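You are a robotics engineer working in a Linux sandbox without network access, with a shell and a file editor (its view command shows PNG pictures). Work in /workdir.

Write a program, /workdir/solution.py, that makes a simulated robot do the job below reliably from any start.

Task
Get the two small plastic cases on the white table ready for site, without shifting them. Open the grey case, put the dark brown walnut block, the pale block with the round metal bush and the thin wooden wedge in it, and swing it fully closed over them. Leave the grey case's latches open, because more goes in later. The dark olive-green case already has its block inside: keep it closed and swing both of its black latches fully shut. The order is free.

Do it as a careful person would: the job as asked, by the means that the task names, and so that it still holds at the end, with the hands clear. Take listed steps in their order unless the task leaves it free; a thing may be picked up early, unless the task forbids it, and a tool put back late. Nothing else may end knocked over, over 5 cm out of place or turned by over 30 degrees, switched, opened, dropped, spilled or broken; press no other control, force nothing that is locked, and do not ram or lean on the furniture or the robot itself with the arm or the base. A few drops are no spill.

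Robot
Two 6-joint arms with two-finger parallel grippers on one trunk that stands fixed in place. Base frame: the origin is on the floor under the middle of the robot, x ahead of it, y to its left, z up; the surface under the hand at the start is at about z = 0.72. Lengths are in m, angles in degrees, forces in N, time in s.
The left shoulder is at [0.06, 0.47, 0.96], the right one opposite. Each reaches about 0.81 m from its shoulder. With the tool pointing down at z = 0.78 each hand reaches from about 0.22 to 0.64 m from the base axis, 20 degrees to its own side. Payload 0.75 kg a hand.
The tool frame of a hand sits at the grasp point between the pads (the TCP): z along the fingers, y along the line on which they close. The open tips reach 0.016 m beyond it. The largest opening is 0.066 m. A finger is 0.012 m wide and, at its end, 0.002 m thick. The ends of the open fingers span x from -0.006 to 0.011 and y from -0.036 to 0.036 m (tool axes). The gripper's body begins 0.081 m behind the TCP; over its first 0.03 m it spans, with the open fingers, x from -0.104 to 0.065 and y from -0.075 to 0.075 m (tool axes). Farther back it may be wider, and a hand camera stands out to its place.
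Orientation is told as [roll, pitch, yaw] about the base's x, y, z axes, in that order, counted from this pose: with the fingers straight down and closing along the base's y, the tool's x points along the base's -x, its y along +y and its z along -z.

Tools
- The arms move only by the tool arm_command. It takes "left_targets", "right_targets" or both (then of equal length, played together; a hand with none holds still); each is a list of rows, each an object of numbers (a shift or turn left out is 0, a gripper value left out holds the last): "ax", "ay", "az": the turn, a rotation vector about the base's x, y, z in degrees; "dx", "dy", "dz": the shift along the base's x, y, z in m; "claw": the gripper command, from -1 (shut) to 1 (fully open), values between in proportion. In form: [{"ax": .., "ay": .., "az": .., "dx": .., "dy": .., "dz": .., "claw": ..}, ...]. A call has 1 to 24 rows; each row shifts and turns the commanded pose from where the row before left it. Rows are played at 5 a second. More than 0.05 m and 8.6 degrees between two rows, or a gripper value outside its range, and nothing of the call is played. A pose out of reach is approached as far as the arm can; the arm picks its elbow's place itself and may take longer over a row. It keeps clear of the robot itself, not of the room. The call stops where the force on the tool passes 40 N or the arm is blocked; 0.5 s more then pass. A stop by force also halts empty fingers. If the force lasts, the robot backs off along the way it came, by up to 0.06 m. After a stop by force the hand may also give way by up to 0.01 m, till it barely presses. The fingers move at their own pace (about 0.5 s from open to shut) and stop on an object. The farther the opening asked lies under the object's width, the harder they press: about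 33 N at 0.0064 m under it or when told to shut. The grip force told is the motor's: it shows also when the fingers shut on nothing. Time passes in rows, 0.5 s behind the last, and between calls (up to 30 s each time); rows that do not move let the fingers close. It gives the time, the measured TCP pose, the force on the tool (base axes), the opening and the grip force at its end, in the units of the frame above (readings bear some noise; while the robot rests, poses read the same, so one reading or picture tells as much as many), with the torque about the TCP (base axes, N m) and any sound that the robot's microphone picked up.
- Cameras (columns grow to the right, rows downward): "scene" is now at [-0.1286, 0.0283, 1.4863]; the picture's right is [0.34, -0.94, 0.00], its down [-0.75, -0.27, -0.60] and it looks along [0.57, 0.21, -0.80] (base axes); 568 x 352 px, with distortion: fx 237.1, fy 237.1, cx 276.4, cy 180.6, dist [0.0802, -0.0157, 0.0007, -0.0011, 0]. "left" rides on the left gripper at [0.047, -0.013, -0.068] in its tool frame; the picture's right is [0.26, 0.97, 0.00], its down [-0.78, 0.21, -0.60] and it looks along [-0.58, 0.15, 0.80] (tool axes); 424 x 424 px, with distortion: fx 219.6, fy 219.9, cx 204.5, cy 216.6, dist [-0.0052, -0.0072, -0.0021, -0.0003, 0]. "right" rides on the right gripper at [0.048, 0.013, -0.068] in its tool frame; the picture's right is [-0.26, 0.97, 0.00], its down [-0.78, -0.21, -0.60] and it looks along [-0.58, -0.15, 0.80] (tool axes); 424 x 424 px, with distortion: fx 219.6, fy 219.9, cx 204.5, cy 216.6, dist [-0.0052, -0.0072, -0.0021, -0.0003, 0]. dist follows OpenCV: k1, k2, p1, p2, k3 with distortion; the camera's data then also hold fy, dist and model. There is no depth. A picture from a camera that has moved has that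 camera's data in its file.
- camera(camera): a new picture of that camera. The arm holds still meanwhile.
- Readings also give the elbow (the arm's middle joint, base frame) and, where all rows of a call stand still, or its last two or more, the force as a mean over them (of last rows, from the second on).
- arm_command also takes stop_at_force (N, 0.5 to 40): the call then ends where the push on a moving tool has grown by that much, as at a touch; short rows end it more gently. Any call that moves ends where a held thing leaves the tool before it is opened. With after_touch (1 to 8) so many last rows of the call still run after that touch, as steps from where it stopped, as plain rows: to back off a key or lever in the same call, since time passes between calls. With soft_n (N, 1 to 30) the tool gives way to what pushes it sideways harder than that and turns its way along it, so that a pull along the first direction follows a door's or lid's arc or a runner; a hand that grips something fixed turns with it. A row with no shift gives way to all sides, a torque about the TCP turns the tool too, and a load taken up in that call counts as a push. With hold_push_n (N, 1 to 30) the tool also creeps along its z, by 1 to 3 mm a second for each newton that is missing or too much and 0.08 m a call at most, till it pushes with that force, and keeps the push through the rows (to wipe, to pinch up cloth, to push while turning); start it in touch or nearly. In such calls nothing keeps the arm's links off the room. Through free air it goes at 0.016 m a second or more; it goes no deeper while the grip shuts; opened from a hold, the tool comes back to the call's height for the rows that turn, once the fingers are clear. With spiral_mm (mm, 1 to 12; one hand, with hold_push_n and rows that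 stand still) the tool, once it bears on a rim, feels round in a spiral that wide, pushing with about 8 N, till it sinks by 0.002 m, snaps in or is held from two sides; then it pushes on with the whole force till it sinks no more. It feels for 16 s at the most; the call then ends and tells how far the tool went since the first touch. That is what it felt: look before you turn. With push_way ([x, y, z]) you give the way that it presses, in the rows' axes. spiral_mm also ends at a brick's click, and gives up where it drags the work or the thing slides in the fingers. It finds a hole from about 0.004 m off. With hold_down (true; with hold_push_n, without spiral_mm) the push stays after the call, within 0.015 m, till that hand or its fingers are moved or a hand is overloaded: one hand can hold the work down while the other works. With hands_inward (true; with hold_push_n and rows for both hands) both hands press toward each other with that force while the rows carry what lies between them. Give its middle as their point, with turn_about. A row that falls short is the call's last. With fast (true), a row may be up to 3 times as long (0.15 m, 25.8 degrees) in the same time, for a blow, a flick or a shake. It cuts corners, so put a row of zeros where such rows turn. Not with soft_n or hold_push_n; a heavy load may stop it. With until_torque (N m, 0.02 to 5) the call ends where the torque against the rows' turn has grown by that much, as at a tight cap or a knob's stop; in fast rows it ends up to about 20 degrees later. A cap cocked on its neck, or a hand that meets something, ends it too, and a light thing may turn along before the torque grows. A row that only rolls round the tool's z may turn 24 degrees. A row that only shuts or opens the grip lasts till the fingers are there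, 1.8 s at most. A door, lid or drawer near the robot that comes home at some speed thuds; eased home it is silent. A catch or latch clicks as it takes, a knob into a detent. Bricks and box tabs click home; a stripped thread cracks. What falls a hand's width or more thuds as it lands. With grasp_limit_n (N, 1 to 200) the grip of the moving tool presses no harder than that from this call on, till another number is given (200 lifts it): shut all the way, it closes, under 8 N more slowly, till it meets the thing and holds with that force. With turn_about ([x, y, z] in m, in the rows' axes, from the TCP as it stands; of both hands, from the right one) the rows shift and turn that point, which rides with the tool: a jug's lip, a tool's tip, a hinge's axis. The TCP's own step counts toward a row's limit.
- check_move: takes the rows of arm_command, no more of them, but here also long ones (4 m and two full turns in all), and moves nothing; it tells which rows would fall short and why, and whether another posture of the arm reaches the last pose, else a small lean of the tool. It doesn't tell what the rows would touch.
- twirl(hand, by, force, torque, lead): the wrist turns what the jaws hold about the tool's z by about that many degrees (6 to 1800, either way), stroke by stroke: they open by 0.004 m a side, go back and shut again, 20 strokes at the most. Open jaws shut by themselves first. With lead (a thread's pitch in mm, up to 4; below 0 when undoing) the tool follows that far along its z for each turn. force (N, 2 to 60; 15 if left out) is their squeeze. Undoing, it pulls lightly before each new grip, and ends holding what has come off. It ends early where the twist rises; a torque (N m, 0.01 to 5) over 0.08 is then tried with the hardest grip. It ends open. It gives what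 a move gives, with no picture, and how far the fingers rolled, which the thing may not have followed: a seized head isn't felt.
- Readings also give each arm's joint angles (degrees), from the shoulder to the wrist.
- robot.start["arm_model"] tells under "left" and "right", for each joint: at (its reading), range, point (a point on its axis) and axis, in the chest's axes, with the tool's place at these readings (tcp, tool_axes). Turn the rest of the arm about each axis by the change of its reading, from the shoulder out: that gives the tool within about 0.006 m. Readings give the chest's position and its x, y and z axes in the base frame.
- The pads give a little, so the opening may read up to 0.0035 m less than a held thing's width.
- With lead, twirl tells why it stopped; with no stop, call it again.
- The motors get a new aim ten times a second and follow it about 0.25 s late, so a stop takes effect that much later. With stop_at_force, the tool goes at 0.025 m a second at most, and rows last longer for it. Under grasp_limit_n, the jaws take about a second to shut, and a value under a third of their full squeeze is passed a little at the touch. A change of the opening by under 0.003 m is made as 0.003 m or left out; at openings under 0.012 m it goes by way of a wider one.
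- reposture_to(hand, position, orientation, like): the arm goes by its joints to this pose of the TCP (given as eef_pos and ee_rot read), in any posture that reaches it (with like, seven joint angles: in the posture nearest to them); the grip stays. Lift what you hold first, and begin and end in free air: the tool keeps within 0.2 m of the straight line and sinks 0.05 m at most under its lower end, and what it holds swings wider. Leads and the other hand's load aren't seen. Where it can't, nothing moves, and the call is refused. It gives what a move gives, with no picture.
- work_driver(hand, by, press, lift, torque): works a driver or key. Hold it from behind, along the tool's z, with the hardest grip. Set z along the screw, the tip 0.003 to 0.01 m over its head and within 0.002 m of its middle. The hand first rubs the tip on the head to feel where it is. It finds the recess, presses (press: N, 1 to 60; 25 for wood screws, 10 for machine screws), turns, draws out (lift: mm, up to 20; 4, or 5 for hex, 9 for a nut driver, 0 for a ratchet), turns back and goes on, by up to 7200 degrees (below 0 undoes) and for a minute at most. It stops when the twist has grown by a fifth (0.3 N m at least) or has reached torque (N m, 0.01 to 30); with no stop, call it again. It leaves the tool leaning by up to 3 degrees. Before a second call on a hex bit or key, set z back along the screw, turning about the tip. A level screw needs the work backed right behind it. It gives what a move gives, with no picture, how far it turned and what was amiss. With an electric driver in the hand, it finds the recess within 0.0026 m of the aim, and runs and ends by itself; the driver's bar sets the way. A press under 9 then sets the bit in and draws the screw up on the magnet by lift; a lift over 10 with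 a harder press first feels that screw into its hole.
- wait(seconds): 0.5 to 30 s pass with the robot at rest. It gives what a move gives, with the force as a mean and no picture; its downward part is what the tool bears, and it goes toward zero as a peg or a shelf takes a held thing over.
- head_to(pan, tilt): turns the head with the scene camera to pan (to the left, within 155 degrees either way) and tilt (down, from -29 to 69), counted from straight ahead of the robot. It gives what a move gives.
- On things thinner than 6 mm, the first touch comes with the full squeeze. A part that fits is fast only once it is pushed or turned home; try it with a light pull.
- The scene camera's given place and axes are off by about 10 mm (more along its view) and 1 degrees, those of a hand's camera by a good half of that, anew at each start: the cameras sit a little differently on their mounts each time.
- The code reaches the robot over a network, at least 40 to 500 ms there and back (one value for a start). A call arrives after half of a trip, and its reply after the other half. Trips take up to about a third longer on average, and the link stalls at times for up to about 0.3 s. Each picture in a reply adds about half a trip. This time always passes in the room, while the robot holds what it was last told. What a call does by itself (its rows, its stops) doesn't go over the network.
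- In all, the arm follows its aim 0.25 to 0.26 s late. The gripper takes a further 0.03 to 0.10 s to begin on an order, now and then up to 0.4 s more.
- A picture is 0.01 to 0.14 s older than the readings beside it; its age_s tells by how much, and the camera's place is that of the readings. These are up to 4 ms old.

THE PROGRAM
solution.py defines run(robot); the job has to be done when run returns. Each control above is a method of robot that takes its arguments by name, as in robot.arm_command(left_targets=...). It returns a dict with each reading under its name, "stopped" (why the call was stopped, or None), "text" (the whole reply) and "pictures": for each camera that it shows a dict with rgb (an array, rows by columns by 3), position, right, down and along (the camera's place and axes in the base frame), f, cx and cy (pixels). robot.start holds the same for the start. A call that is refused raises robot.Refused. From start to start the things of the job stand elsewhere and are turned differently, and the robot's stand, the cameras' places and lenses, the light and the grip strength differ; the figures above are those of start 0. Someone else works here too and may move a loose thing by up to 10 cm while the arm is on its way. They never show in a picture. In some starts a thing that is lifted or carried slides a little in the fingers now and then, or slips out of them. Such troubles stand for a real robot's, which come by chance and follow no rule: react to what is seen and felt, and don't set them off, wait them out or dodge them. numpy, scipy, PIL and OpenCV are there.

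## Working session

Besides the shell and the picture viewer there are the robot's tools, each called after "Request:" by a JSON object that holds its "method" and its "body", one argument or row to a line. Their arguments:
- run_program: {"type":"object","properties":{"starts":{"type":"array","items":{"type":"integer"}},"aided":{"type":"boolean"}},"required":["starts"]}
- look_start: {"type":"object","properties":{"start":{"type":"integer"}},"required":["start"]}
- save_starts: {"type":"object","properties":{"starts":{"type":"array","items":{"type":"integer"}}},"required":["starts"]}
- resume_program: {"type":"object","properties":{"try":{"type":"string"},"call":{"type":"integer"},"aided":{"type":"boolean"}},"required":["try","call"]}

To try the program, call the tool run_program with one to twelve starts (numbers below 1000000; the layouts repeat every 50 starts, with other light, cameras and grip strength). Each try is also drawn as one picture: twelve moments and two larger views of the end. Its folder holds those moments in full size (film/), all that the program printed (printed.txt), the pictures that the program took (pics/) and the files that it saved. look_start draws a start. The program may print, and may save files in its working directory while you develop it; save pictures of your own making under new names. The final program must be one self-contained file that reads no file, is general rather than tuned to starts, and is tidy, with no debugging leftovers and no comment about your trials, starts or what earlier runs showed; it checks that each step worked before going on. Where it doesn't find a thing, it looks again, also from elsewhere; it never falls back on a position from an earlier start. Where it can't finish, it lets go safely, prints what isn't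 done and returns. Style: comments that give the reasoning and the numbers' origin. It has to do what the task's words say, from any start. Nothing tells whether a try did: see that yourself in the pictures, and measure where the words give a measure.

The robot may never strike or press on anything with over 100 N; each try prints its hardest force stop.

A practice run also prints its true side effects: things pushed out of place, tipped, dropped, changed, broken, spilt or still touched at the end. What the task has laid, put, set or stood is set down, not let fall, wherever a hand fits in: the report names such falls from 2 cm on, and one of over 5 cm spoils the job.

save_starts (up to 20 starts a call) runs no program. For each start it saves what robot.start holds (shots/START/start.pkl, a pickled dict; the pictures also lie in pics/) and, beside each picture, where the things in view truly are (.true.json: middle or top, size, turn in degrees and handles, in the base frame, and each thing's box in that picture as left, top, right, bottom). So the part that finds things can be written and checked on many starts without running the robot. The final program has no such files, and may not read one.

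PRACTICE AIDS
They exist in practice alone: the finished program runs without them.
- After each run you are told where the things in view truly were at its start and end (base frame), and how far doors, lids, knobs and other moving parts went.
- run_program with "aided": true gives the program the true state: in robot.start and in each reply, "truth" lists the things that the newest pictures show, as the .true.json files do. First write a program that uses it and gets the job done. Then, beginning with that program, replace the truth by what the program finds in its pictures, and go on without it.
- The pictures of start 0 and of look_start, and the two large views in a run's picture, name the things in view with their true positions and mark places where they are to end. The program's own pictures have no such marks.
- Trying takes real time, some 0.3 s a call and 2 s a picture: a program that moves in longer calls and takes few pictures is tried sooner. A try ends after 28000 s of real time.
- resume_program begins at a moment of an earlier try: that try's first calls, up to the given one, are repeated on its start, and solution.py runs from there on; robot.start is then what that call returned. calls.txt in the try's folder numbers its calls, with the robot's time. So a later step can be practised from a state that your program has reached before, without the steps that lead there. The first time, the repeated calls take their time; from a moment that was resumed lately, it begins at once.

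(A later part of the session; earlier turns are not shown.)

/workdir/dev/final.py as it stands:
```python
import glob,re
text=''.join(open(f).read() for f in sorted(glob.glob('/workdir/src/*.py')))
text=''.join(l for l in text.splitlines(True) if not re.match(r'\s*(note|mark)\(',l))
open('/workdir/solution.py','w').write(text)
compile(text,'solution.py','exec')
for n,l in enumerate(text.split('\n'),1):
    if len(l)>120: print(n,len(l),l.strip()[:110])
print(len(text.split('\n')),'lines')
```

```bash
cd /workdir && cat src/10_arm.py
```

```text
import contextlib
import copy
import functools
import itertools

import cv2
import numpy as np
from scipy.ndimage import gaussian_filter1d
from scipy.spatial import ConvexHull
from scipy.spatial.transform import Rotation

UP = np.array([0.0, 0.0, 1.0])
TOOL_DOWN = np.diag([-1.0, 1.0, -1.0])      # the tool's axes at roll = pitch = yaw = 0
FULL_GAP = 0.066                            # the jaws' largest opening and the table's height, as the task gives them
TABLE = 0.72


class Trouble(Exception):
    """A step that did not work; the text says what was seen."""


def turn(vector):
    """Rotation matrix of a rotation vector in radians."""
    return cv2.Rodrigues(np.asarray(vector, float))[0]


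def turn_between(a, b):
    """Rotation vector, in radians, that takes the axes a to the axes b."""
    return Rotation.from_matrix(b @ a.T).as_rotvec()


def about(axis, degrees):
    return turn(np.eye(3)["xyz".index(axis)] * np.radians(degrees))


def tool_axes(roll=0.0, pitch=0.0, yaw=0.0):
    return about("z", yaw) @ about("y", pitch) @ about("x", roll) @ TOOL_DOWN


def unit(v):
    return v / np.maximum(np.linalg.norm(v, axis=-1, keepdims=True), 1e-12)


def joined(a, b):
    """The pose b, given in the frame a."""
    return a[0] + a[1] @ b[0], a[1] @ b[1]


def inverted(pose):
    return -pose[1].T @ pose[0], pose[1].T


def raised(pose, height):
    return pose[0] + height * UP, pose[1]


def backed(pose, length):
    """A tool pose drawn back along the fingers."""
    return pose[0] - length * pose[1][:, 2], pose[1]


def apart(a, b):
    """How far two poses differ, at the most, for points 0.05 m from their origin."""
    return np.linalg.norm(a[0] - b[0]) + 0.05 * np.linalg.norm(turn_between(a[1], b[1]))


def cross(a, b):
    """np.cross, without its overhead on small arrays."""
    return a[..., [1, 2, 0]] * b[..., [2, 0, 1]] - a[..., [2, 0, 1]] * b[..., [1, 2, 0]]


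def steps(a, b, length, angle):
    """Poses from a (left out) to b, no more than that length and angle apart."""
    shift, spin = b[0] - a[0], turn_between(a[1], b[1])
    count = int(np.ceil(max(np.linalg.norm(shift) / length, np.linalg.norm(spin) / angle, 1e-3)))
    return [(a[0] + shift * k / count, turn(spin * k / count) @ a[1]) for k in range(1, count + 1)]


# ---------------------------------------------------------------- the arms

class Arm:
    """One arm, worked in true poses.

    The motors' readings differ from the true joint angles by fixed offsets, and the hand's
    camera sits off its nominal mount. Both are found by calibrate(); from then on every pose
    that goes in or out of this class is a true one.
    """

    JOINTS = [0, 1, 3, 4, 5, 6]             # the third entry of the readings is no joint

    def __init__(self, robot, side):
        self.robot, self.side = robot, side
        start = robot.start
        model = start["arm_model"][side]
        chest, chest_axes = np.array(start["chest position"]), np.array(start["chest axes"])
        self.at = np.radians(model["at"])[self.JOINTS]
        self.limits = np.radians(model["range"])[self.JOINTS]
        self.points = chest + np.array(model["point"])[self.JOINTS] @ chest_axes
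        self.axes = unit(np.array(model["axis"])[self.JOINTS] @ chest_axes)
        self.tcp = chest + np.array(model["tcp"]) @ chest_axes
        self.tool = Rotation.from_matrix((np.array(model["tool_axes"]) @ chest_axes).T).as_matrix()
        self.offsets = np.zeros(6)
        self.take(start)
        self.command = self.read
        self.sag = np.zeros(6)              # shift and turn by which the command must lead, besides the play
        self.lead, self.slack = np.zeros(6), np.zeros(6)    # each joint's last lead, and its play beyond the usual
        place, axes = camera_pose(start["pictures"][side])
        self.nominal_mount = (self.read[1].T @ (place - self.read[0]), self.read[1].T @ axes)
        self.mount = self.nominal_mount
        self.white = np.zeros(3)            # the table's colour in this hand's camera
        self.clarity = 0.9                  # how strongly edges show in it, against a good camera
        self.heard = ""

    def forward(self, q):
        """Tool place and axes, and each joint's point and axis, at the joint angles q."""
        axes, shift, points, ways = np.eye(3), np.zeros(3), [], []
        for point, axis, angle in zip(self.points, self.axes, q - self.at):
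            points.append(axes @ point + shift)
            ways.append(axes @ axis)
            axes = axes @ turn(axis * angle)
            shift = points[-1] - axes @ point
        return axes @ self.tcp + shift, axes @ self.tool, np.array(points), np.array(ways)

    def inverse(self, place, axes, q):
        """Joint angles near q for a tool pose (damped Newton steps), and whether they reach it."""
        q = q.copy()
        for _ in range(40):
            p, r, points, ways = self.forward(q)
            error = np.r_[place - p, 0.2 * turn_between(r, axes)]
            if np.abs(error).max() < 1e-5:
                return q, True
            jacobian = np.r_[cross(ways, p - points).T, 0.2 * ways.T]
            step = np.linalg.solve(jacobian.T @ jacobian + 1e-6 * np.eye(6), jacobian.T @ error)
            q += step * min(1.0, 0.3 / np.abs(step).max())
        return q, False

    def take(self, reply):
        """Take the readings of a reply."""
        self.reply = reply
        self.read = (np.array(reply[self.side + "_eef_pos"]), tool_axes(*reply[self.side + "_ee_rot"]))
        rounded = np.radians(reply[self.side + "_joint angles"])[self.JOINTS]
        self.q = self.polish(*self.read, rounded)
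        self.gap = reply[self.side + "_finger_gap"]

    def polish(self, place, axes, q):
        """The angles are told to 0.1 degree only; the pose is finer, except near a singularity."""
        finer, reached = self.inverse(place, axes, q)
        return finer if reached and np.abs(finer - q).max() < 0.1 else q

    @property
    def pose(self):
        return self.forward(self.q + self.offsets)[:2]

    def solve(self, pose, near=None):
        """True joint angles for a pose, or None if it is out of reach or at a joint's end.

        Without near, the posture is the usual one, with the elbow up and the wrist not flipped.
        """
        if near is None:
            wrist = pose[0] - 0.2 * pose[1][:, 2] - self.points[0]
            heading = np.arctan2(wrist[1], wrist[0]) * self.axes[0, 2]
            near = np.r_[heading, np.radians([15, 85, 0, 70, 0])]
            _, axes, _, ways = self.forward(near)
            near[5] = turn_between(axes, pose[1]) @ ways[5]
        q, reached = self.inverse(*pose, near)
        q[5] = (q[5] + np.pi) % (2 * np.pi) - np.pi
        room = np.minimum(q - self.offsets - self.limits[:, 0], self.limits[:, 1] - q + self.offsets)
        return q if reached and room.min() > 0.04 else None

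    def play(self, q):
        """How far friction lets each joint trail its command, as measured on moves through free air.

        At the shoulder it grows with the load, that is, with how far out the hand is.
        """
        place, axes = self.forward(q)[:2]
        out = np.linalg.norm((place - 0.1 * axes[:, 2] - self.points[1])[:2])
        return np.maximum(np.radians([0.15, 0.38 + 1.5 * out, 0.38, 0.12, 0.2, 0.18]) + self.slack, 0.001)

    def send(self, rows, **options):
        reply = self.robot.arm_command(**{self.side + "_targets": rows}, **options)
        self.take(reply)
        self.heard += str(reply.get("heard", ""))
        return reply["stopped"] or next((key for key in reply if "out of reach" in key), None)

    def move(self, *poses, pace=0.03, claw=None, free=True, **options):
        """Take the tool through these poses by at most pace (m) a row. Returns why it stopped, or None.

        The way starts at the measured pose, and each joint's command leads by its play. What a move
        falls short is made good in the next, unless the hand is not free but guided by a thing.
        """
        path, last = [self.q + self.offsets], self.pose
        for pose in poses:
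            for step in steps(last, pose, pace, min(0.11, 4 * pace)):
                path.append(self.solve(step, path[-1]))
                if path[-1] is None or np.abs(path[-1] - path[-2]).max() > 1:
                    raise Trouble(f"the {self.side} arm can't reach {pose[0].round(3)}")
            last = pose
        shift, spin = self.sag[:3], turn(self.sag[3:])
        lead = self.inverse(self.command[0] - shift, spin.T @ self.command[1], self.q)[0] - self.q
        commands = [self.command]
        for k, (a, b) in enumerate(zip(path, path[1:])):
            play = self.play(b)
            lead = np.clip(lead + play * (b - a) / 0.0005, -play, play)
            for q in ([a, b] if k == 0 else [b]):       # the first row only takes up the play
                place, axes = self.forward(q - self.offsets + lead)[:2]
                commands += steps(commands[-1], (place + shift, spin @ axes), 0.048, 0.145)     # a row's limits
        rows = []
        for a, b in zip(commands, commands[1:]):
            values = np.r_[b[0] - a[0], np.degrees(turn_between(a[1], b[1]))]
            rows.append(dict(zip(("dx", "dy", "dz", "ax", "ay", "az"), values.tolist())))
            if claw is not None:
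                rows[-1]["claw"] = 2 * claw / FULL_GAP - 1
        calls = (self.send(rows[first:first + 24], **options) for first in range(0, len(rows), 24))
        stopped = next(filter(None, calls), None)
        if stopped or apart(last, self.pose) > 0.035:       # over three times the centimetre that the arm may sag
            # After a stop the robot goes on from where it stands; else from the command that holds it there.
            self.command = self.read if self.reply["stopped"] else (self.read[0] + shift, spin @ self.read[1])
            return stopped or "it fell short"
        self.command = commands[-1]
        if free:
            self.learn(path[-1] - path[0], path[-1] - self.q - self.offsets, lead)
        return None

    def learn(self, way, short, lead):
        """Learn from how far (joint angles) a move fell short.

        Where a joint has turned back on a short way, half of that is put down to its play: then the
        lead for the other direction stays as it was, and small corrections don't swing to and fro.
        """
        if np.abs(way[:3]).max() < 0.15:
            short = 0.8 * short
            half = np.where(lead * self.lead < 0, short / 2, 0)
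            self.slack = np.clip(self.slack + half * np.sign(lead), -0.003, 0.006)
            short -= half
        else:
            self.slack /= 2
        self.lead = lead
        now, wanted = self.forward(self.q), self.forward(self.q + short)
        self.sag += np.r_[wanted[0] - now[0], turn_between(now[1], wanted[1])]

    def go(self, *poses, **options):
        """A move that nothing is meant to stop. With the elbow stretched, friction alone can; then it goes on."""
        for _ in range(3):
            stopped = self.move(*poses, **options)
            if not stopped:
                return
            if "force" not in stopped or self.q[2] > np.radians(60):
                break
            poses = poses[np.argmin([apart(pose, self.pose) for pose in poses]):]
        raise Trouble(f"the {self.side} arm was stopped: {stopped}")

    def reach(self, pose, within=0.001, **options):
        """Move through free air until the tool is that near the pose."""
        for _ in range(5):
            self.go(pose, **options)
            if np.abs(self.pose[0] - pose[0]).max() < within:
                return

    def feel(self, pose, pace):
        """A short move; says whether it arrived or something held it back.

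        The joints give about 0.5 mm for each newton, which tells a touch better than the force reading does.
        """
        way, learnt = unit(pose[0] - self.pose[0]), (self.sag.copy(), self.slack.copy())
        self.go(pose, pace=pace)
        note("   feel", ((self.pose[0] - pose[0]) * 1000).round(1), self.force)
        if (pose[0] - self.pose[0]) @ way < 0.006:
            return True
        self.sag, self.slack = learnt
        return False

    def way(self, *poses):
        """Close-set poses and joint angles on straight lines through far ones, or None if out of reach.

        The tool turns as it would if the joints went evenly, so it goes round the way that they allow.
        """
        way = [(self.pose, self.q + self.offsets)]
        for pose in poses:
            (first, start), goal = way[-1], self.solve(pose)
            if goal is None:
                return None
            count = int(max(np.linalg.norm(pose[0] - first[0]) / 0.029, np.abs(goal - start).max() / 0.08)) + 1
            for t in np.arange(1, count + 1) / count:
                step = first[0] + (pose[0] - first[0]) * t, self.forward(start + (goal - start) * t)[1]
                q = self.solve(step, way[-1][1])
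                if q is None or np.abs(q - way[-1][1]).max() > 0.6:
                    return None
                way.append((step, q))
        return way[1:]

    def grip(self, gap, **options):
        self.send([{"claw": 2 * gap / FULL_GAP - 1}] * 3, **options)

    def look(self):
        return View(self, self.robot.camera(camera=self.side)["pictures"][self.side])
```

```bash
cd /workdir && cat dev/t34.py; grep -n -E "latch|HEARD|mark|refit" runs/038_start38/notes.txt | head -40; python3 dev/t34.py 038_start38 38 78
```

```text
from lib import *
run,a,b=sys.argv[1],int(sys.argv[2]),int(sys.argv[3])
job,V=load_run(run)
for m in pickle.load(open(f'/workdir/runs/{run}/moves.pkl','rb')):
    if a<=m['call']<=b:
        arm=getattr(job,m['side']); f=lambda q:(arm.forward(q+arm.offsets)[0]*1000).round(1)
        print(m['call'],f(m['q0']),'->',f(m['q1']),'want',f(m['want']),'q',np.degrees(m['q1']).round(),'F',m['F'],m['gap'],(m['r'] or '')[:30])
7:[40 c35] mark pull  l -0.0 | pull c [519 255 757] -90.0 0 | hinge l -0.0
8:[71 c40] refit olive case [-1.  -0.7  1.8 -0. ] 0.53
9:[87 c52] HEARD click
10:[90 c55] latch 1 7 [(0, np.float64(0.49)), (9, np.float64(0.45)), (22, np.float64(0.37)), (40, np.float64(0.29)), (57, np.float64(0.14)), (74, np.float64(0.18))]
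11:[90 c55] mark hinge l -0.0 | hingec [529 -40 776] -90.0 0 | pull  l -0.0 | pull c [519 255 757] -90.0 0
12:[95 c59] refit olive case [-0.4 -1.3  1.3 -0.1] 0.52
13:[108 c68] HEARD click
14:[112 c71] latch 0 10 [(2, np.float64(0.39)), (11, np.float64(0.45)), (24, np.float64(0.37)), (42, np.float64(0.19)), (55, np.float64(0.16)), (69, np.float64(0.21))]
15:[119 c73] mark hinge l -0.0 | hingec [527 -39 776] -90.0 0 | pull  l -0.0 | pull c [519 255 757] -90.0 0
16:[126 c77] refit grey case [0.9 0.1 0.1 0.2] 0.55
18:[153 c91] mark pull  l 81.3 | pull c [519 255 758] -89.0 1 | hinge l -0.0
36:[196 c118] mark pull c [519 255 758] -89.0 0 | pull  l 81.3 | hinge l -0.0 | hingec [527 -39 776] -90.0 0
52:[240 c143] mark pull c [521 251 757] -89.0 0 | pull  l 81.2 | hinge l -0.0 | hingec [527 -39 776] -90.0 0
66:[283 c172] mark pull c [521 251 758] -90.0 0 | pull  l 81.1 | hinge l -0.0
39 [ 278.2 -113.   881.3] -> [ 326.6 -109.1  851.3] want [ 328.2 -107.9  850.4] q [ 73.  26. 115. -73.  53.  37.] F [ -4.2 -10.5   6.2] 0.0659 
41 [ 326.6 -109.1  851.3] -> [ 340.2 -107.9  842.2] want [ 339.5 -108.3  843.7] q [ 71.  28. 114. -75.  52.  38.] F [-5.1 -8.8  4.8] 0.0659 
42 [ 340.2 -107.9  842.2] -> [ 339.2 -108.3  841.1] want [ 339.5 -108.3  843.7] q [ 71.  28. 115. -76.  52.  38.] F [  5.8  11.9 -10. ] 0.0659 
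43 [ 339.2 -108.3  841.1] -> [ 338.9 -108.4  842.7] want [ 339.5 -108.3  843.7] q [ 71.  28. 114. -75.  52.  38.] F [ -1.2  -1.6 -10.1] 0.0659 
44 [ 338.9 -108.4  842.7] -> [ 359.8 -108.1  829.5] want [ 359.9 -108.2  829.3] q [ 68.  31. 113. -79.  50.  39.] F [ -6.  -11.4   6.2] 0.0659 
45 [ 359.8 -108.1  829.5] -> [ 364.4 -107.8  841.7] want [ 363.9 -108.2  843.5] q [ 67.  29. 112. -77.  50.  36.] F [ -0.6  -0.7 -10.5] 0.0659 
46 [ 364.4 -107.8  841.7] -> [ 368.6 -107.9  854.6] want [ 368.3 -108.2  853.7] q [ 67.  28. 112. -76.  50.  33.] F [ -0.6   0.4 -10.5] 0.0659 
47 [ 368.6 -107.9  854.6] -> [ 374.5 -107.2  861. ] want [ 374.6 -108.2  862.1] q [ 66.  27. 111. -75.  50.  31.] F [-2.1  0.5 -9.9] 0.0659 
48 [ 374.5 -107.2  861. ] -> [ 381.3 -106.7  869. ] want [ 381.3 -108.2  867.8] q [ 65.  26. 111. -75.  49.  29.] F [-1.8  1.  -9.8] 0.0659 
49 [ 381.3 -106.7  869. ] -> [ 387.8 -109.   871.2] want [ 387.7 -108.1  871.5] q [ 64.  26. 110. -75.  49.  29.] F [-3.9 -5.  -3.6] 0.0659 
50 [ 387.8 -109.   871.2] -> [ 392.6 -108.9  870.7] want [ 392.8 -108.1  873.4] q [ 64.  27. 109. -75.  49.  28.] F [ -8.1 -11.2   4.3] 0.0659 
51 [ 392.6 -108.9  870.7] -> [ 397.2 -109.1  872.9] want [ 396.4 -108.1  874.4] q [ 63.  27. 109. -74.  49.  27.] F [ -0.2   1.4 -11.3] 0.0659 
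52 [ 397.2 -109.1  872.9] -> [ 400.  -106.8  876.7] want [ 399.  -108.1  874.9] q [ 63.  26. 108. -75.  48.  27.] F [-1.4  1.4 -9.3] 0.0659 
53 [ 400.  -106.8  876.7] -> [ 387.3 -107.1  874.2] want [ 389.1 -108.1  873.7] q [ 64.  26. 110. -75.  49.  29.] F [ 7.3 13.1 -9.2] 0.0659 
54 [ 387.3 -107.1  874.2] -> [ 356.6 -108.4  897.7] want [ 356.3 -108.2  896.6] q [ 68.  21. 112. -70.  53.  25.] F [ 6.8 12.4 -8. ] 0.0659 
56 [ 356.6 -108.4  897.7] -> [278.1  30.2 878.2] want [277.7  32.6 886.7] q [ 83.  41.  79. -57.  68.  17.] F [ -1.1 -18.8   2.7] 0.0659 
58 [278.1  30.2 878.2] -> [325.6  32.9 853.5] want [326.8  32.7 852.3] q [ 77.  46.  76. -60.  64.  16.] F [ -5.3 -16.6   5.2] 0.0659 
60 [325.6  32.9 853.5] -> [339.2  32.4 845. ] want [338.9  32.1 844.9] q [ 76.  47.  75. -60.  62.  16.] F [ -5.1 -17.3   5.2] 0.0659 
61 [339.2  32.4 845. ] -> [358.4  32.3 830.3] want [359.4  32.2 830.6] q [ 74.  49.  74. -61.  60.  16.] F [ -5.1 -16.7   6.3] 0.0659 
62 [358.4  32.3 830.3] -> [362.8  32.3 843.5] want [363.3  32.2 844.8] q [ 73.  48.  73. -61.  61.  14.] F [ -1.1   0.5 -10.6] 0.0659 
63 [362.8  32.3 843.5] -> [367.9  32.7 854.2] want [367.7  32.2 855. ] q [ 73.  47.  72. -60.  61.  12.] F [-0.1  0.4 -8.7] 0.0659 
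64 [367.9  32.7 854.2] -> [374.5  33.7 864.9] want [374.   32.2 863.4] q [ 72.  46.  72. -59.  60.  11.] F [ 1.6  9.3 -9. ] 0.0659 
65 [374.5  33.7 864.9] -> [380.5  32.4 870.8] want [380.7  32.2 869.1] q [ 71.  46.  71. -59.  61.  10.] F [-0.9  1.1 -6.2] 0.0659 
66 [380.5  32.4 870.8] -> [385.9  30.1 869.3] want [387.1  32.2 872.7] q [ 71.  46.  71. -60.  61.   9.] F [ -8.3 -18.8   3.8] 0.0659 
67 [385.9  30.1 869.3] -> [393.7  31.1 872.4] want [392.2  32.2 874.7] q [ 70.  47.  70. -59.  60.   7.] F [ -6.9 -19.6   2.6] 0.0659 
68 [393.7  31.1 872.4] -> [396.7  33.4 877.3] want [395.8  32.2 875.7] q [ 70.  47.  69. -58.  60.   6.] F [ 0.   1.6 -8. ] 0.0659 
69 [396.7  33.4 877.3] -> [385.2  33.6 876.3] want [385.9  32.2 873.9] q [ 71.  46.  71. -60.  61.   9.] F [ 5.6 11.8 -6.6] 0.0659 
70 [385.2  33.6 876.3] -> [354.7  34.3 898.9] want [353.2  32.2 896.9] q [ 74.  43.  72. -58.  64.   9.] F [ 7.3 20.8 -6.2] 0.0659 
73 [354.7  34.3 898.9] -> [ 299.5 -318.1 1032.4] want [ 300. -320. 1020.] q [ 29.  -9. 106.   6.  90.   6.] F [12.2  7.4  2.1] 0.0659 
74 [ 297.4  359.4 1031.1] -> [318.2 253.7 878.8] want [320.  250.2 878.4] q [ 67.   5. 145. -89.  46.  52.] F [-2.  -2.4  7.3] 0.0659 
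76 [318.2 253.7 878.8] -> [359.9 250.6 848.4] want [360.9 250.7 849.7] q [  59.   14.  141. -102.   44.   62.] F [-5.8  7.2  6.2] 0.0659 
78 [359.9 250.6 848.4] -> [384.  250.2 832.1] want [384.4 250.1 832.6] q [  55.   19.  138. -108.   43.   65.] F [-6.3  6.6  6.2] 0.0659 
```

```bash
cd /workdir && sed -n 36,66p runs/038_start38/notes.txt | cut -c1-260; python3 dev/t34.py 038_start38 126 143
```

```text
[196 c118] mark pull c [519 255 758] -89.0 0 | pull  l 81.3 | hinge l -0.0 | hingec [527 -39 776] -90.0 0
[196 c118] pack bushed block cost 1.0 room 8 hold [-4.  0. 16.] shift [0. 0. 4.]
[207 c123] near bushed block [302.4 254.6 741.4] yaw 115.0 tilt 0.0 0.38 TRUE bushelock [303 255 741] 115.0 1 | brassbush 0.0
[207 c123] near walnut block None 0.0 TRUE roughlock [419 455 740] 116.0 0
[209 c125] near bushed block [302.7 254.6 741.4] yaw 115.1 tilt 0.0 0.33 TRUE bushelock [303 255 741] 115.0 1 | brassbush 0.0
[209 c125] near walnut block None 0.0 TRUE roughlock [419 455 740] 116.0 0
[213 c127]    feel [0.1 0.5 0.4] [ 2.1 -0.3  5.4]
[214 c128]    feel [-0.8 -0.2  0.6] [ 1.1 -0.8  6.1]
[216 c129] gap 0.0595
[218 c131] in hand [ 1.2 -0.9 -0.6  0.9] 0.43 0.37 gap 0.0595 [302.5 251.3 835.3] yaw 114.5 tilt 0.9 TRUE bushelock [303 252 833] 114.0 1 | brassbush 0.0
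[226 c134] in hand [ 0.2 -0.2  7.4 -0.3] 0.4 0.36 gap 0.0595 [459.3 274.4 829.9] yaw 1.4 tilt 2.2 TRUE bushelock [461 274 828] 1.0 3 | brassbush 0.0
[230 c136]    feel [-0.4  1.2  0.4] [ 3.1 -1.4  4.5]
[231 c137]    feel [-2.1 -1.3  0.1] [ 2.4 -2.   3.6]
[233 c138]    feel [-0.5  2.2 -0. ] [ 2.2 -0.6  4. ]
[234 c139]    feel [ 3.8 -1.5  7.2] [-11.8   5.3  11.7]
[240 c143] set [464.3 272.  748.9] yaw 1.4 tilt 0.0 [ 2.6 -3.8  1.5] 0.49 TRUE bushelock [466 272 747] 1.0 0 | brassbush 0.0
[240 c143] mark pull c [521 251 757] -89.0 0 | pull  l 81.2 | hinge l -0.0 | hingec [527 -39 776] -90.0 0
[240 c143] pack walnut block cost 0.5 room 22 hold [9. 0. 5.] shift [0. 0. 4.]
[249 c148] near walnut block [417.4 455.7 742. ] yaw 116.0 tilt 0.0 0.69 TRUE roughlock [419 455 740] 116.0 0
[251 c150] near walnut block [417.6 455.7 741.9] yaw 116.0 tilt 0.0 0.66 TRUE roughlock [419 455 740] 116.0 0
[259 c156]    feel [-0.2  0.2  0.7] [ 2.8 -1.1  5.8]
[260 c157]    feel [-0.5  0.1  0.7] [ 2.7 -1.4  4.7]
[262 c158] gap 0.0595
[264 c160] in hand [ 1.4 -0.7 -0.2  0. ] 0.59 0.59 gap 0.0595 [416.2 454.4 833.2] yaw 115.6 tilt 0.9 TRUE roughlock [417 454 831] 115.0 1
[271 c163] in hand [-0.3 -0.  -0.2 -0. ] 0.56 0.56 gap 0.0595 [584.1 277.  832.4] yaw 1.1 tilt 2.7 TRUE roughlock [587 276 830] 1.0 3
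[274 c165]    feel [-2.8  1.9 -1.6] [ 2.7 -0.5  3.4]
[276 c166]    feel [ 4.7 -1.5  5.5] [-8.4  4.1  2.6]
[277 c167]    feel [-2.5  1.  -0.3] [ 2.5 -1.5  2.5]
[279 c168]    feel [-2.3  1.   1.1] [-17.9   7.7   7.2]
[283 c172] set [584.  276.9 748.5] yaw 0.9 tilt 0.0 [-3.7 -0.8  1.1] 0.59 TRUE roughlock [586 275 746] 1.0 0
[283 c172] mark pull c [521 251 758] -90.0 0 | pull  l 81.1 | hinge l -0.0
126 [304.4 251.  789.9] -> [304.2 252.1 782.3] want [304.1 251.5 782.4] q [ 42.  18. 126.  -1.  34. -21.] F [ 0.4 -1.3  6.2] 0.0659 
127 [304.2 252.1 782.3] -> [304.3 252.  768.8] want [304.1 251.5 768.4] q [ 42.  21. 126.  -1.  32. -21.] F [ 2.1 -0.3  5.4] 0.0659 
128 [304.3 252.  768.8] -> [303.3 251.3 758. ] want [304.1 251.5 757.4] q [ 43.  23. 127.  -2.  30. -20.] F [ 1.1 -0.8  6.1] 0.0659 
130 [303.4 251.2 756.9] -> [304.7 248.3 850.1] want [303.4 251.2 851.9] q [ 43.   9. 123.  -1.  47. -21.] F [  0.9   0.4 -12.2] 0.0595 
133 [304.7 248.3 850.1] -> [457.3 275.4 852.3] want [457.1 275.5 857.3] q [  27.   27.   93.   -0.   61. -151.] F [-15.6   7.   -1.9] 0.0595 
135 [457.3 275.4 852.3] -> [457.2 276.1 862.8] want [457.  275.4 864.6] q [  27.   25.   94.   -1.   61. -151.] F [16.7 -8.7 -4.8] 0.0595 
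136 [457.2 276.1 862.8] -> [456.7 276.6 830. ] want [457.  275.4 829.6] q [  27.   28.   96.   -1.   55. -151.] F [ 3.1 -1.4  4.5] 0.0595 
137 [456.7 276.6 830. ] -> [454.9 274.1 804.7] want [457.  275.4 804.6] q [  27.   31.   98.    0.   51. -152.] F [ 2.4 -2.   3.6] 0.0595 
138 [454.9 274.1 804.7] -> [456.5 277.6 781.6] want [457.  275.4 781.6] q [  27.   33.   98.   -1.   48. -151.] F [ 2.2 -0.6  4. ] 0.0595 
139 [456.5 277.6 781.6] -> [460.9 273.8 776.8] want [457.  275.4 769.6] q [  27.   34.   97.   -0.   47. -151.] F [-11.8   5.3  11.7] 0.0595 
141 [461.2 273.1 777.1] -> [460.6 273.1 811.5] want [457.  275.4 809.6] q [  27.   30.   96.   -0.   52. -151.] F [ 1.7 -0.9 -8.6] 0.0659 
142 [460.6 273.1 811.5] -> [457.7 274.5 866.4] want [457.  275.4 864.6] q [  27.   25.   94.   -0.   61. -151.] F [-1.   0.4 -8.6] 0.0659 
```

```bash
cd /workdir && python3 dev/final.py && sed -n 325,760p solution.py
```

```text
1663 lines
    """A picture of a hand's camera together with the pose that it was taken from."""

    def __init__(self, arm, picture):
        self.arm, self.gap = arm, arm.gap
        self.rgb = np.ascontiguousarray(picture["rgb"], np.uint8)
        self.height, self.width = self.rgb.shape[:2]
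        self.focal = np.array([picture["f"], picture.get("fy", picture["f"])])
        self.centre = np.array([picture["cx"], picture["cy"]])
        self.dist = np.array(picture.get("dist", np.zeros(5)), float)
        # The told camera pose is fresher than the last move's readings, so take the joints from it.
        place, axes = camera_pose(picture)
        tool = axes @ arm.nominal_mount[1].T
        self.q = arm.polish(place - tool @ arm.nominal_mount[0], tool, arm.q)
        self.locate()
        self.tints = {}
        # The square root evens out the contrast between black plastic and the white table.
        self.image = cv2.GaussianBlur(np.sqrt(self.rgb.astype(np.float32) / 255), (0, 0), 0.7)

    def locate(self):
        """Work out the camera's true pose from the arm's present calibration."""
        self.tcp, self.tool, self.joint_points, self.joint_axes = self.arm.forward(self.q + self.arm.offsets)
        self.place = self.tcp + self.tool @ self.arm.mount[0]
        self.axes = self.tool @ self.arm.mount[1]
        self._clear = None

    @property
    def clear(self):
        """Mask of the pixels that the hand's own fingers leave free."""
        if self._clear is None:
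            mask = np.pad(np.ones((self.height - 6, self.width - 6), np.uint8), 3)
            for side in (1, -1):
                finger = (FINGER_HULL + [0, self.gap / 2, 0]) * [1, side, 1]
                outline = self.project(self.tcp + finger @ self.tool.T).round().astype(np.int32)
                cv2.fillConvexPoly(mask, cv2.convexHull(outline), 0)
            self._clear = mask
        return self._clear

    @property
    def logs(self):
        return np.log(cv2.GaussianBlur(self.rgb.astype(np.float32), (0, 0), 1) + 4)

    def tint(self, colour):
        """How well (0 to 1) each pixel has that colour.

        Against the table's white, log(R/G) and log(G/B) measure 0.25 and 0.17 on walnut, 0.22 and
        0.3 to 0.8 on pale wood and brass, and stay under 0.12 and 0.25 on the cases and the rag.
        """
        if colour not in self.tints:
            logs = self.logs - self.arm.white
            red, yellow = logs[..., 0] - logs[..., 1], logs[..., 1] - logs[..., 2]
            if colour == "dark":
                margin = np.minimum(red - 0.13, red - yellow + 0.01)
            elif colour == "pale":      # red no longer counts where it is clipped
                margin = np.minimum(np.where(self.rgb[..., 0] > 245, 1, red - 0.12), yellow - np.maximum(red, 0.22))
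            else:                       # black
                margin = 0.1 * (-0.9 - logs[..., 1])
            self.tints[colour] = np.clip(0.5 + margin / 0.06, 0, 1).astype(np.float32)
        return self.tints[colour]

    def pixels(self, local):
        """Pixels of points in the camera's frame; far outside the picture for points behind it."""
        z = np.maximum(local[..., 2], 1e-4)
        x, y = np.clip(local[..., 0] / z, -1.8, 1.8), np.clip(local[..., 1] / z, -1.8, 1.8)
        k1, k2, p1, p2, k3 = self.dist
        rr = x * x + y * y
        radial = 1 + rr * (k1 + rr * (k2 + rr * k3))
        bent = np.stack([x * radial + 2 * p1 * x * y + p2 * (rr + 2 * x * x),
                         y * radial + 2 * p2 * x * y + p1 * (rr + 2 * y * y)], -1)
        return bent * self.focal + self.centre

    def project(self, points):
        return self.pixels((points - self.place) @ self.axes)

    def local_rays(self, pixels):
        """Directions (z = 1) of pixels in the camera's frame."""
        matrix = np.array([[self.focal[0], 0, self.centre[0]], [0, self.focal[1], self.centre[1]], [0, 0, 1]])
        flat = cv2.undistortPoints(np.asarray(pixels, float).reshape(-1, 1, 2), matrix, self.dist)
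        return np.c_[flat.reshape(-1, 2), np.ones(len(flat))]

    def sees(self, points):
        """Whether points lie within the picture and clear of the hand's own fingers."""
        return sample(self.clear, self.project(points)) > 0


def sample(image, pixels):
    """Bilinear values of an image at an array of pixels of any shape."""
    flat = np.asarray(pixels, np.float32).reshape(-1, 2)
    count = len(flat)
    flat = np.pad(flat, ((0, 512 - count % 512), (0, 0))).reshape(-1, 512, 2)   # remap wants a 2D map
    values = cv2.remap(image, flat, None, cv2.INTER_LINEAR, borderMode=cv2.BORDER_REPLICATE)
    return values.reshape(-1, *image.shape[2:])[:count].reshape(*pixels.shape[:-1], *image.shape[2:])


def table_white(views):
    """The logarithm of the table's colour in one camera: the brightest fifth of its pictures."""
    logs = [view.logs.reshape(-1, 3) for view in views]
    return np.median([np.median(v[v.sum(1) > np.percentile(v.sum(1), 80)], 0) for v in logs], 0)


# ---------------------------------------------------------------- shapes

class Solid:
    """A convex body: its corners, its faces' planes, and points along its edges."""

    def __init__(self, corners, spacing=0.005):
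        self.corners = np.array(corners, float)
        self.bounds = np.array([self.corners.min(0), self.corners.max(0)])
        hull = ConvexHull(self.corners)
        self.planes = np.unique(hull.equations.round(6), axis=0)
        edges = []
        for face, neighbours in enumerate(hull.neighbors):
            for other in neighbours[neighbours > face]:
                normals = hull.equations[[face, other], :3]
                if normals[0] @ normals[1] < 0.999:
                    a, b = self.corners[np.intersect1d(hull.simplices[face], hull.simplices[other])]
                    count = int(np.ceil(np.linalg.norm(b - a) / spacing))
                    edges += [(a + (b - a) * (k + 0.5) / count, unit(b - a), *normals) for k in range(count)]
        self.points = np.array(edges)[:, 0]
        self.ways = np.array(edges)[:, 1:]      # for each point: along its edge, and its two faces' normals

    def moved(self, place, axes=np.eye(3)):
        other = copy.copy(self)
        other.corners, other.points = place + self.corners @ axes.T, place + self.points @ axes.T
        other.bounds = np.array([other.corners.min(0), other.corners.max(0)])
        other.ways = self.ways @ axes.T
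        normals = self.planes[:, :3] @ axes.T
        other.planes = np.c_[normals, self.planes[:, 3] - normals @ place]
        return other

    def distance(self, points):
        """How far points lie outside (a little too small near edges; below zero inside)."""
        return (points @ self.planes[:, :3].T + self.planes[:, 3]).max(-1)

    def hides(self, points, eye):
        """Whether the straight way from each point to the eye runs through this body."""
        outside = points @ self.planes[:, :3].T + self.planes[:, 3] + 0.0005
        change = (eye - points) @ self.planes[:, :3].T
        crossing = -outside / np.where(np.abs(change) < 1e-9, 1e-9, change)
        enters = np.where(change < 0, crossing, 0).max(-1).clip(0)
        leaves = np.where(change >= 0, crossing, 1).min(-1).clip(None, 1)
        return enters < leaves


def box(x, y, z, spacing=0.005):
    """A box from its three ranges in mm."""
    return Solid(np.array(list(itertools.product(x, y, z))) / 1000, spacing)


def moved(solids, place, axes=np.eye(3)):
    return [solid.moved(place, axes) for solid in solids]


def all_corners(solids):
    return np.vstack([solid.corners for solid in solids])


def clearance(these, those):
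    """The smallest distance between two groups of solids, counted up to 0.03 m."""
    least, bounds = 0.03, np.reshape([b.bounds for b in those], (-1, 2, 3))
    for a in these:
        for b, between in zip(those, np.maximum(bounds[:, 0] - a.bounds[1], a.bounds[0] - bounds[:, 1]).max(1)):
            if between < least:
                least = min(least, max(between, min(a.distance(b.points).min(), b.distance(a.points).min())))
    return least


def ring(x, y, radius, z):
    """Corners of a level rectangle with rounded corners; all in mm, the result in m."""
    return [np.array([x[i] + sx * radius * (np.cos(a) - 1), y[j] + sy * radius * (np.sin(a) - 1), z]) / 1000
            for i, sx in enumerate((-1, 1)) for j, sy in enumerate((-1, 1)) for a in np.radians([0, 30, 60, 90])]


@functools.lru_cache(maxsize=None)
def hand(gap):
    """The hand in its tool frame: the task's figures, and the fingers' taper as seen from the other hand."""
    half = 500 * gap
    sections = (((-2, 9), 2, 16), ((-26, 27), 25, -45), ((-26, 27), 26, -81))
    finger = np.array([[x, half + y, z] for xs, thick, z in sections for x in xs for y in (0, thick)]) / 1000
    return [Solid(finger), Solid(finger * [1, -1, 1]), box((-28, 28), (-76, 76), (-105, -80), 0.01),
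            box((25, 66), (-30, 30), (-100, -66), 0.01), box((-122, -28), (-45, 45), (-146, -92), 0.01),
            box((-40, 40), (-40, 40), (-235, -105), 0.01)]


FINGERTIP = np.array([0.0035, 0, 0.016])                    # midway between the tips
FOREARM = box((-40, 280), (-40, 40), (-40, 40), 0.02)       # from the wrist towards the elbow
ROBOT_BASE = box((-300, 185), (-700, 700), (600, 835), 0.02)    # with the margin that the robot keeps to it
TABLE_TOP = box((150, 1200), (-800, 1000), (1000 * TABLE - 30, 1000 * TABLE), 1)

# The two cases are one make, with bodies of different depth. They were measured in close pictures.
# Their frame lies in the middle of the hinge: x from the latches to the hinge, z up.
LID = [Solid(ring((-282.5, -4.5), (-104, 104), 18, 0) + ring((-281.5, -5.5), (-103, 103), 18, 22)
             + ring((-270.5, -16.5), (-92.5, 92.5), 10, 29), 0.008),
       box((-293.5, -281.5), (-35, 35), (7, 12.5))]                                         # its lip
LATCH = [box((-1, 3), (-20.5, 20.5), (-2, 54)), box((-9.5, -1), (-15.5, 15.5), (49, 54))]   # upright, about its pivot
LATCH_PIVOTS = np.array([[-0.2915, 0.0705, -0.038], [-0.2915, -0.0705, -0.038]])
LATCH_OPEN = 70
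FLOOR = -0.068                              # of the grey case
INSIDE = np.array([[-0.272, -0.015], [-0.094, 0.094]])      # its walls' inner faces, in x and in y


class Case:
    """A case where it stands, with the angles (degrees) of its lid and latches."""

    def __init__(self, name, depth):
        self.name, self.depth = name, depth / 1000
        self.state = np.zeros(4)                # the hinge's place, and the yaw in degrees
        self.lid, self.latches = 0.0, [LATCH_OPEN] * 2
        deep, handle = (-depth, -1), -depth / 2 - 8
        self.walls = [box((-286, -272), (-100, 100), deep, 0.008), box((-15, -3), (-100, 100), deep, 0.008),
                      box((-280, 0), (94, 108), deep, 0.008), box((-280, 0), (-108, -94), deep, 0.008)]
        self.body = [box((-277, -10), (-102, 102), deep, 0.008), box((-262, -22), (-108, 108), (-9, -1), 0.008),
                     box((-288, -276), (-87, 87), (-9, -1))]
        self.front = [Solid([np.array([-318.5 + 8 * np.cos(a), y, handle + 8 * np.sin(a)]) / 1000
                             for a in np.arange(8) * np.pi / 4 for y in (-51, 51)])]
        for side in (1, -1):                    # the ribs on either side of a latch
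            self.front += [box((-291, -276), (41 * side, 48 * side), (8 - depth, -5)),
                           box((-291, -274), (92.5 * side, 101 * side), (8 - depth, -4))]

    @property
    def frame(self):
        return self.state[:3], about("z", self.state[3])

    def at(self, point):
        place, axes = self.frame
        return place + axes @ point

    def local(self, points):
        place, axes = self.frame
        return (points - place) @ axes

    def lid_solids(self):
        place, axes = self.frame
        return moved(LID, place, axes @ about("y", self.lid))

    def latch_solids(self, which):
        return moved(LATCH, self.at(LATCH_PIVOTS[which]), self.frame[1] @ about("y", -self.latches[which]))

    def solids(self):
        body = self.walls if self.lid > 30 else self.body
        return self.lid_solids() + self.latch_solids(0) + self.latch_solids(1) + moved(body + self.front, *self.frame)

    def put(self, state=None, lid=None, latches=None):
        """A copy of the case, changed."""
        other = copy.copy(self)
        other.state = self.state if state is None else np.array(state, float)
        other.lid = self.lid if lid is None else lid
        other.latches = self.latches if latches is None else latches
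        return other


def disc(radius, z):
    return Solid([np.array([radius * np.cos(a), radius * np.sin(a), h]) / 1000
                  for a in np.arange(12) * np.pi / 6 for h in z])


class Piece:
    """One of the things that go into the case. Its frame lies in its middle: x along it, z up."""

    def __init__(self, name, colour, least, size, home, shape=None, middle=0.0):
        self.name, self.colour, self.size = name, colour, np.array(size) / 1000
        self.least = least                                          # the edge strength that counts as seeing it
        self.home, self.middle = np.array(home) / 1000, middle      # its place in the case; where along it to grip
        self.shape = shape or [box(*[(-side / 2, side / 2) for side in size])]
        self.pose, self.failed = None, []                           # and tool poses at which a grasp has failed
        self.fallen = False                                         # whether it last left the hand by slipping out

    def solids(self, pose=None):
        return moved(self.shape, *(pose or self.pose))

    def at_home(self, case):
        return self.solids(joined(case.frame, (np.r_[self.home, FLOOR + self.size[2] / 2], np.eye(3))))

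    def twins(self, rest):
        """Turns that look alike from above when the piece rests that way, but are not."""
        if self.name == "wedge" or (self.name == "bushed block" and rest[2, 2] < 0.5):
            return [np.eye(3), rest.T @ about("z", 180) @ rest]
        return [np.eye(3)]


def pieces():
    """The pieces in the order of packing: the wedge first, while the fingers still fit in beside its place.

    Sizes (mm) were measured in close pictures. The least edge strength is about two thirds of what
    each shows on the table. The blocks' places lie one behind the other, with room for a finger on either side.
    """
    wedge = Solid(np.array([[x, y, z] for x, top in ((-45, 9), (45, -6)) for y in (-15, 15) for z in (-9, top)]) / 1000)
    bushed = [box((-40, 40), (-30, 30), (-20, 20)), disc(14, (41, 44)), disc(10, (20, 41))]
    return [Piece("wedge", "pale", 0.35, (90, 30, 18), (-147, -39), [wedge], -0.015),
            Piece("bushed block", "pale", 0.27, (80, 60, 40), (-219, 21), bushed),
            Piece("walnut block", "dark", 0.45, (130, 60, 40), (-99, 21))]


# ---------------------------------------------------------------- calibration

# An open finger's outline as its camera sees it (tool frame): outer ridge, tip edge, inner edge.
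FINGER_OUTLINE = np.array([[0.0142, 0.0447, -0.012], [0.0084, 0.0334, 0.0152],
                           [-0.0007, 0.0326, 0.0135], [-0.012, 0.0355, -0.02]])


def fit_mount(arm, views):
    """Find where the camera sits from the outline of the open fingers; returns the fit's weights.

    The fingers are the one thing that stays dark in the same pixels of all views.
    """
    light = np.percentile([view.rgb.mean(2) for view in views], 80, axis=0).astype(np.float32)
    light = cv2.resize(light, None, fx=3, fy=3, interpolation=cv2.INTER_CUBIC)
    dark = cv2.morphologyEx((light < 70).astype(np.uint8), cv2.MORPH_OPEN, np.ones((9, 9)))
    _, labels = cv2.connectedComponents(1 - dark)
    room = (labels == np.argmax(np.bincount(labels[labels > 0]))).astype(np.uint8)     # fills the fingers' windows
    distance = cv2.distanceTransform(room, cv2.DIST_L2, 5) - cv2.distanceTransform(1 - room, cv2.DIST_L2, 5)
    distance = cv2.GaussianBlur(distance, (0, 0), 1.5) / 3
    ridge, near, far, inner = FINGER_OUTLINE
    points = np.r_[np.linspace(ridge, near, 12)[:-1], np.linspace(near, far, 6)[1:-1], np.linspace(far, inner, 12)[1:]]
    points = np.r_[points, points * [1, -1, 1]]

    def mount(change):
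        return arm.nominal_mount[0] + change[:3], turn(change[3:]) @ arm.nominal_mount[1]

    def misses(change):
        place, axes = mount(change)
        return sample(distance, views[0].pixels((points - place) @ axes) * 3 + 1)

    # The task puts a hand camera's error at a good half of 10 mm and 1 degree.
    loose, change = np.diag([0.006 ** -2] * 3 + [0.01 ** -2] * 3), np.zeros(6)
    for tolerance in (20, 20, 10, 10, 5, 5, 2, 2, 1, 1, 1, 1):
        miss = misses(change)
        slopes = np.array([misses(change + step) - misses(change - step) for step in 3e-4 * np.eye(6)]).T / 6e-4
        weight = 1 / (1 + (miss / tolerance) ** 2) / 0.75 ** 2
        normal = slopes.T @ (weight[:, None] * slopes) + loose
        change -= np.linalg.solve(normal, slopes.T @ (weight * miss) + loose @ change)
    if np.median(np.abs(misses(change))) > 0.6:
        arm.mount = arm.nominal_mount
        return loose
    arm.mount = mount(change)
    return np.linalg.inv(np.linalg.inv(normal) + np.diag([0.0002 ** 2] * 3 + [0.003 ** 2] * 3))


def feature_tracks(views):
    """Spots that show in three or more views, each as a list of (view's index, ray)."""
    sift = cv2.SIFT_create(contrastThreshold=0.008, enable_precise_upscale=True)
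    rays, looks = [], []
    for view in views:
        grey = (255 * np.sqrt(cv2.cvtColor(view.rgb, cv2.COLOR_RGB2GRAY) / 255)).astype(np.uint8)
        clear = cv2.erode(view.clear, np.ones((5, 5), np.uint8))
        spots, look = sift.detectAndCompute(grey, clear)
        if len(spots) < 2:
            rays.append(np.zeros((0, 3)))
            looks.append(None)
            continue
        rays.append(view.local_rays([s.pt for s in spots]))
        looks.append(np.sqrt(look / look.sum(1, keepdims=True)))
    parent = {}

    def root(key):
        while parent.setdefault(key, key) != key:
            key = parent[key]
        return key

    matcher = cv2.BFMatcher()
    for a, b in itertools.combinations([k for k, look in enumerate(looks) if look is not None], 2):
        pairs = np.array([(m.queryIdx, m.trainIdx) for m, n in matcher.knnMatch(looks[a], looks[b], k=2)
                          if m.distance < 0.78 * n.distance])
        if len(pairs) < 12:
            continue
        _, fits = cv2.findEssentialMat(rays[a][pairs[:, 0], :2], rays[b][pairs[:, 1], :2], np.eye(3),
                                       cv2.RANSAC, 0.999, 1.0 / views[a].focal[0])
        if fits is not None and fits.sum() >= 12:
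            for i, j in pairs[fits.ravel() > 0]:
                parent[root((a, i))] = root((b, j))
    groups = {}
    for key in list(parent):
        groups.setdefault(root(key), []).append(key)
    return [[(k, rays[k][i]) for k, i in group] for group in groups.values()
            if len(group) >= 3 and len({k for k, _ in group}) == len(group)]


def adjust_bundle(arms, views, mount_weights):
    """Fit each arm's joint offsets and camera mount so that the tracked spots' rays meet.

    The mounts start from what the fingers told, and mount_weights says how firmly. Each view also
    gets a little play of its own, for the readings' rounding. Returns the share of rays that fit
    within a pixel and, for each arm, how far (m) a fingertip may still be off.
    """
    tracks = feature_tracks(views)
    if len(tracks) < 30:
        return 0.0, [1.0] * len(arms)
    which = np.array([k for track in tracks for k, _ in track])
    spot = np.array([n for n, track in enumerate(tracks) for _ in track])
    seen = np.array([ray for track in tracks for _, ray in track])
    count, shared, focal = len(views), 12 * len(arms), views[0].focal[0]
    first_mounts = [arm.mount for arm in arms]
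    prior = np.zeros((shared + 6 * count,) * 2)
    for n, weight in enumerate(mount_weights):      # offsets that add up to the task's 2 to 6 degrees at the hand
        prior[12 * n:12 * n + 6, 12 * n:12 * n + 6] = np.diag(1 / np.radians([1.2, 1.2, 1.2, 3, 3, 3]) ** 2)
        prior[12 * n + 6:12 * n + 12, 12 * n + 6:12 * n + 12] = weight
    prior[shared:, shared:] = np.diag(np.tile([0.0003 ** -2] * 3 + [0.0007 ** -2] * 3, count))
    state = np.zeros(len(prior))

    def cameras():
        for n, arm in enumerate(arms):
            own = state[12 * n:12 * n + 12]
            arm.offsets = own[:6].copy()
            arm.mount = (first_mounts[n][0] + own[6:9], turn(own[9:]) @ first_mounts[n][1])
        effect = np.c_[np.zeros((6 * count, shared)), np.eye(6 * count)]
        for k, view in enumerate(views):
            view.locate()
            block = effect[6 * k:6 * k + 6, 12 * arms.index(view.arm):]
            block[:3, :6] = cross(view.joint_axes, view.place - view.joint_points).T
            block[3:, :6] = view.joint_axes.T
            block[:3, 6:9] = block[3:, 9:12] = view.tool
        play = state[shared:].reshape(-1, 6)
        return (np.array([v.place + p[:3] for v, p in zip(views, play)])[which],
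                np.array([turn(p[3:]) @ v.axes for v, p in zip(views, play)])[which], effect)

    def total(index, values, length):
        out = np.zeros((length,) + values.shape[1:])
        np.add.at(out, index, values)
        return out

    for tolerance in (20, 8, 3, 1, 0.6):        # pixels; it narrows as the fit closes in
        places, axes, _ = cameras()
        ways = unit(np.einsum("nij,nj->ni", axes, seen))
        across = np.eye(3) - ways[:, :, None] * ways[:, None, :]
        points = np.linalg.solve(total(spot, across, len(tracks)) + 1e-9 * np.eye(3),
                                 total(spot, across @ places[:, :, None], len(tracks)))[:, :, 0]
        for _ in range(5):
            places, axes, effect = cameras()
            reach = points[spot] - places
            local = np.einsum("ni,nij->nj", reach, axes)
            depth = np.maximum(local[:, 2], 0.05)
            miss = (local[:, :2] / depth[:, None] - seen[:, :2]) * focal
            size = np.linalg.norm(miss, axis=1)
            weight = (local[:, 2] > 0.05) / (1 + (size / tolerance) ** 2) / 0.4 ** 2
            lens = np.concatenate([np.broadcast_to(np.eye(2), (len(miss), 2, 2)),
                                   -local[:, :2, None] / depth[:, None, None]], 2) * (focal / depth)[:, None, None]
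            by_point = lens @ axes.transpose(0, 2, 1)
```

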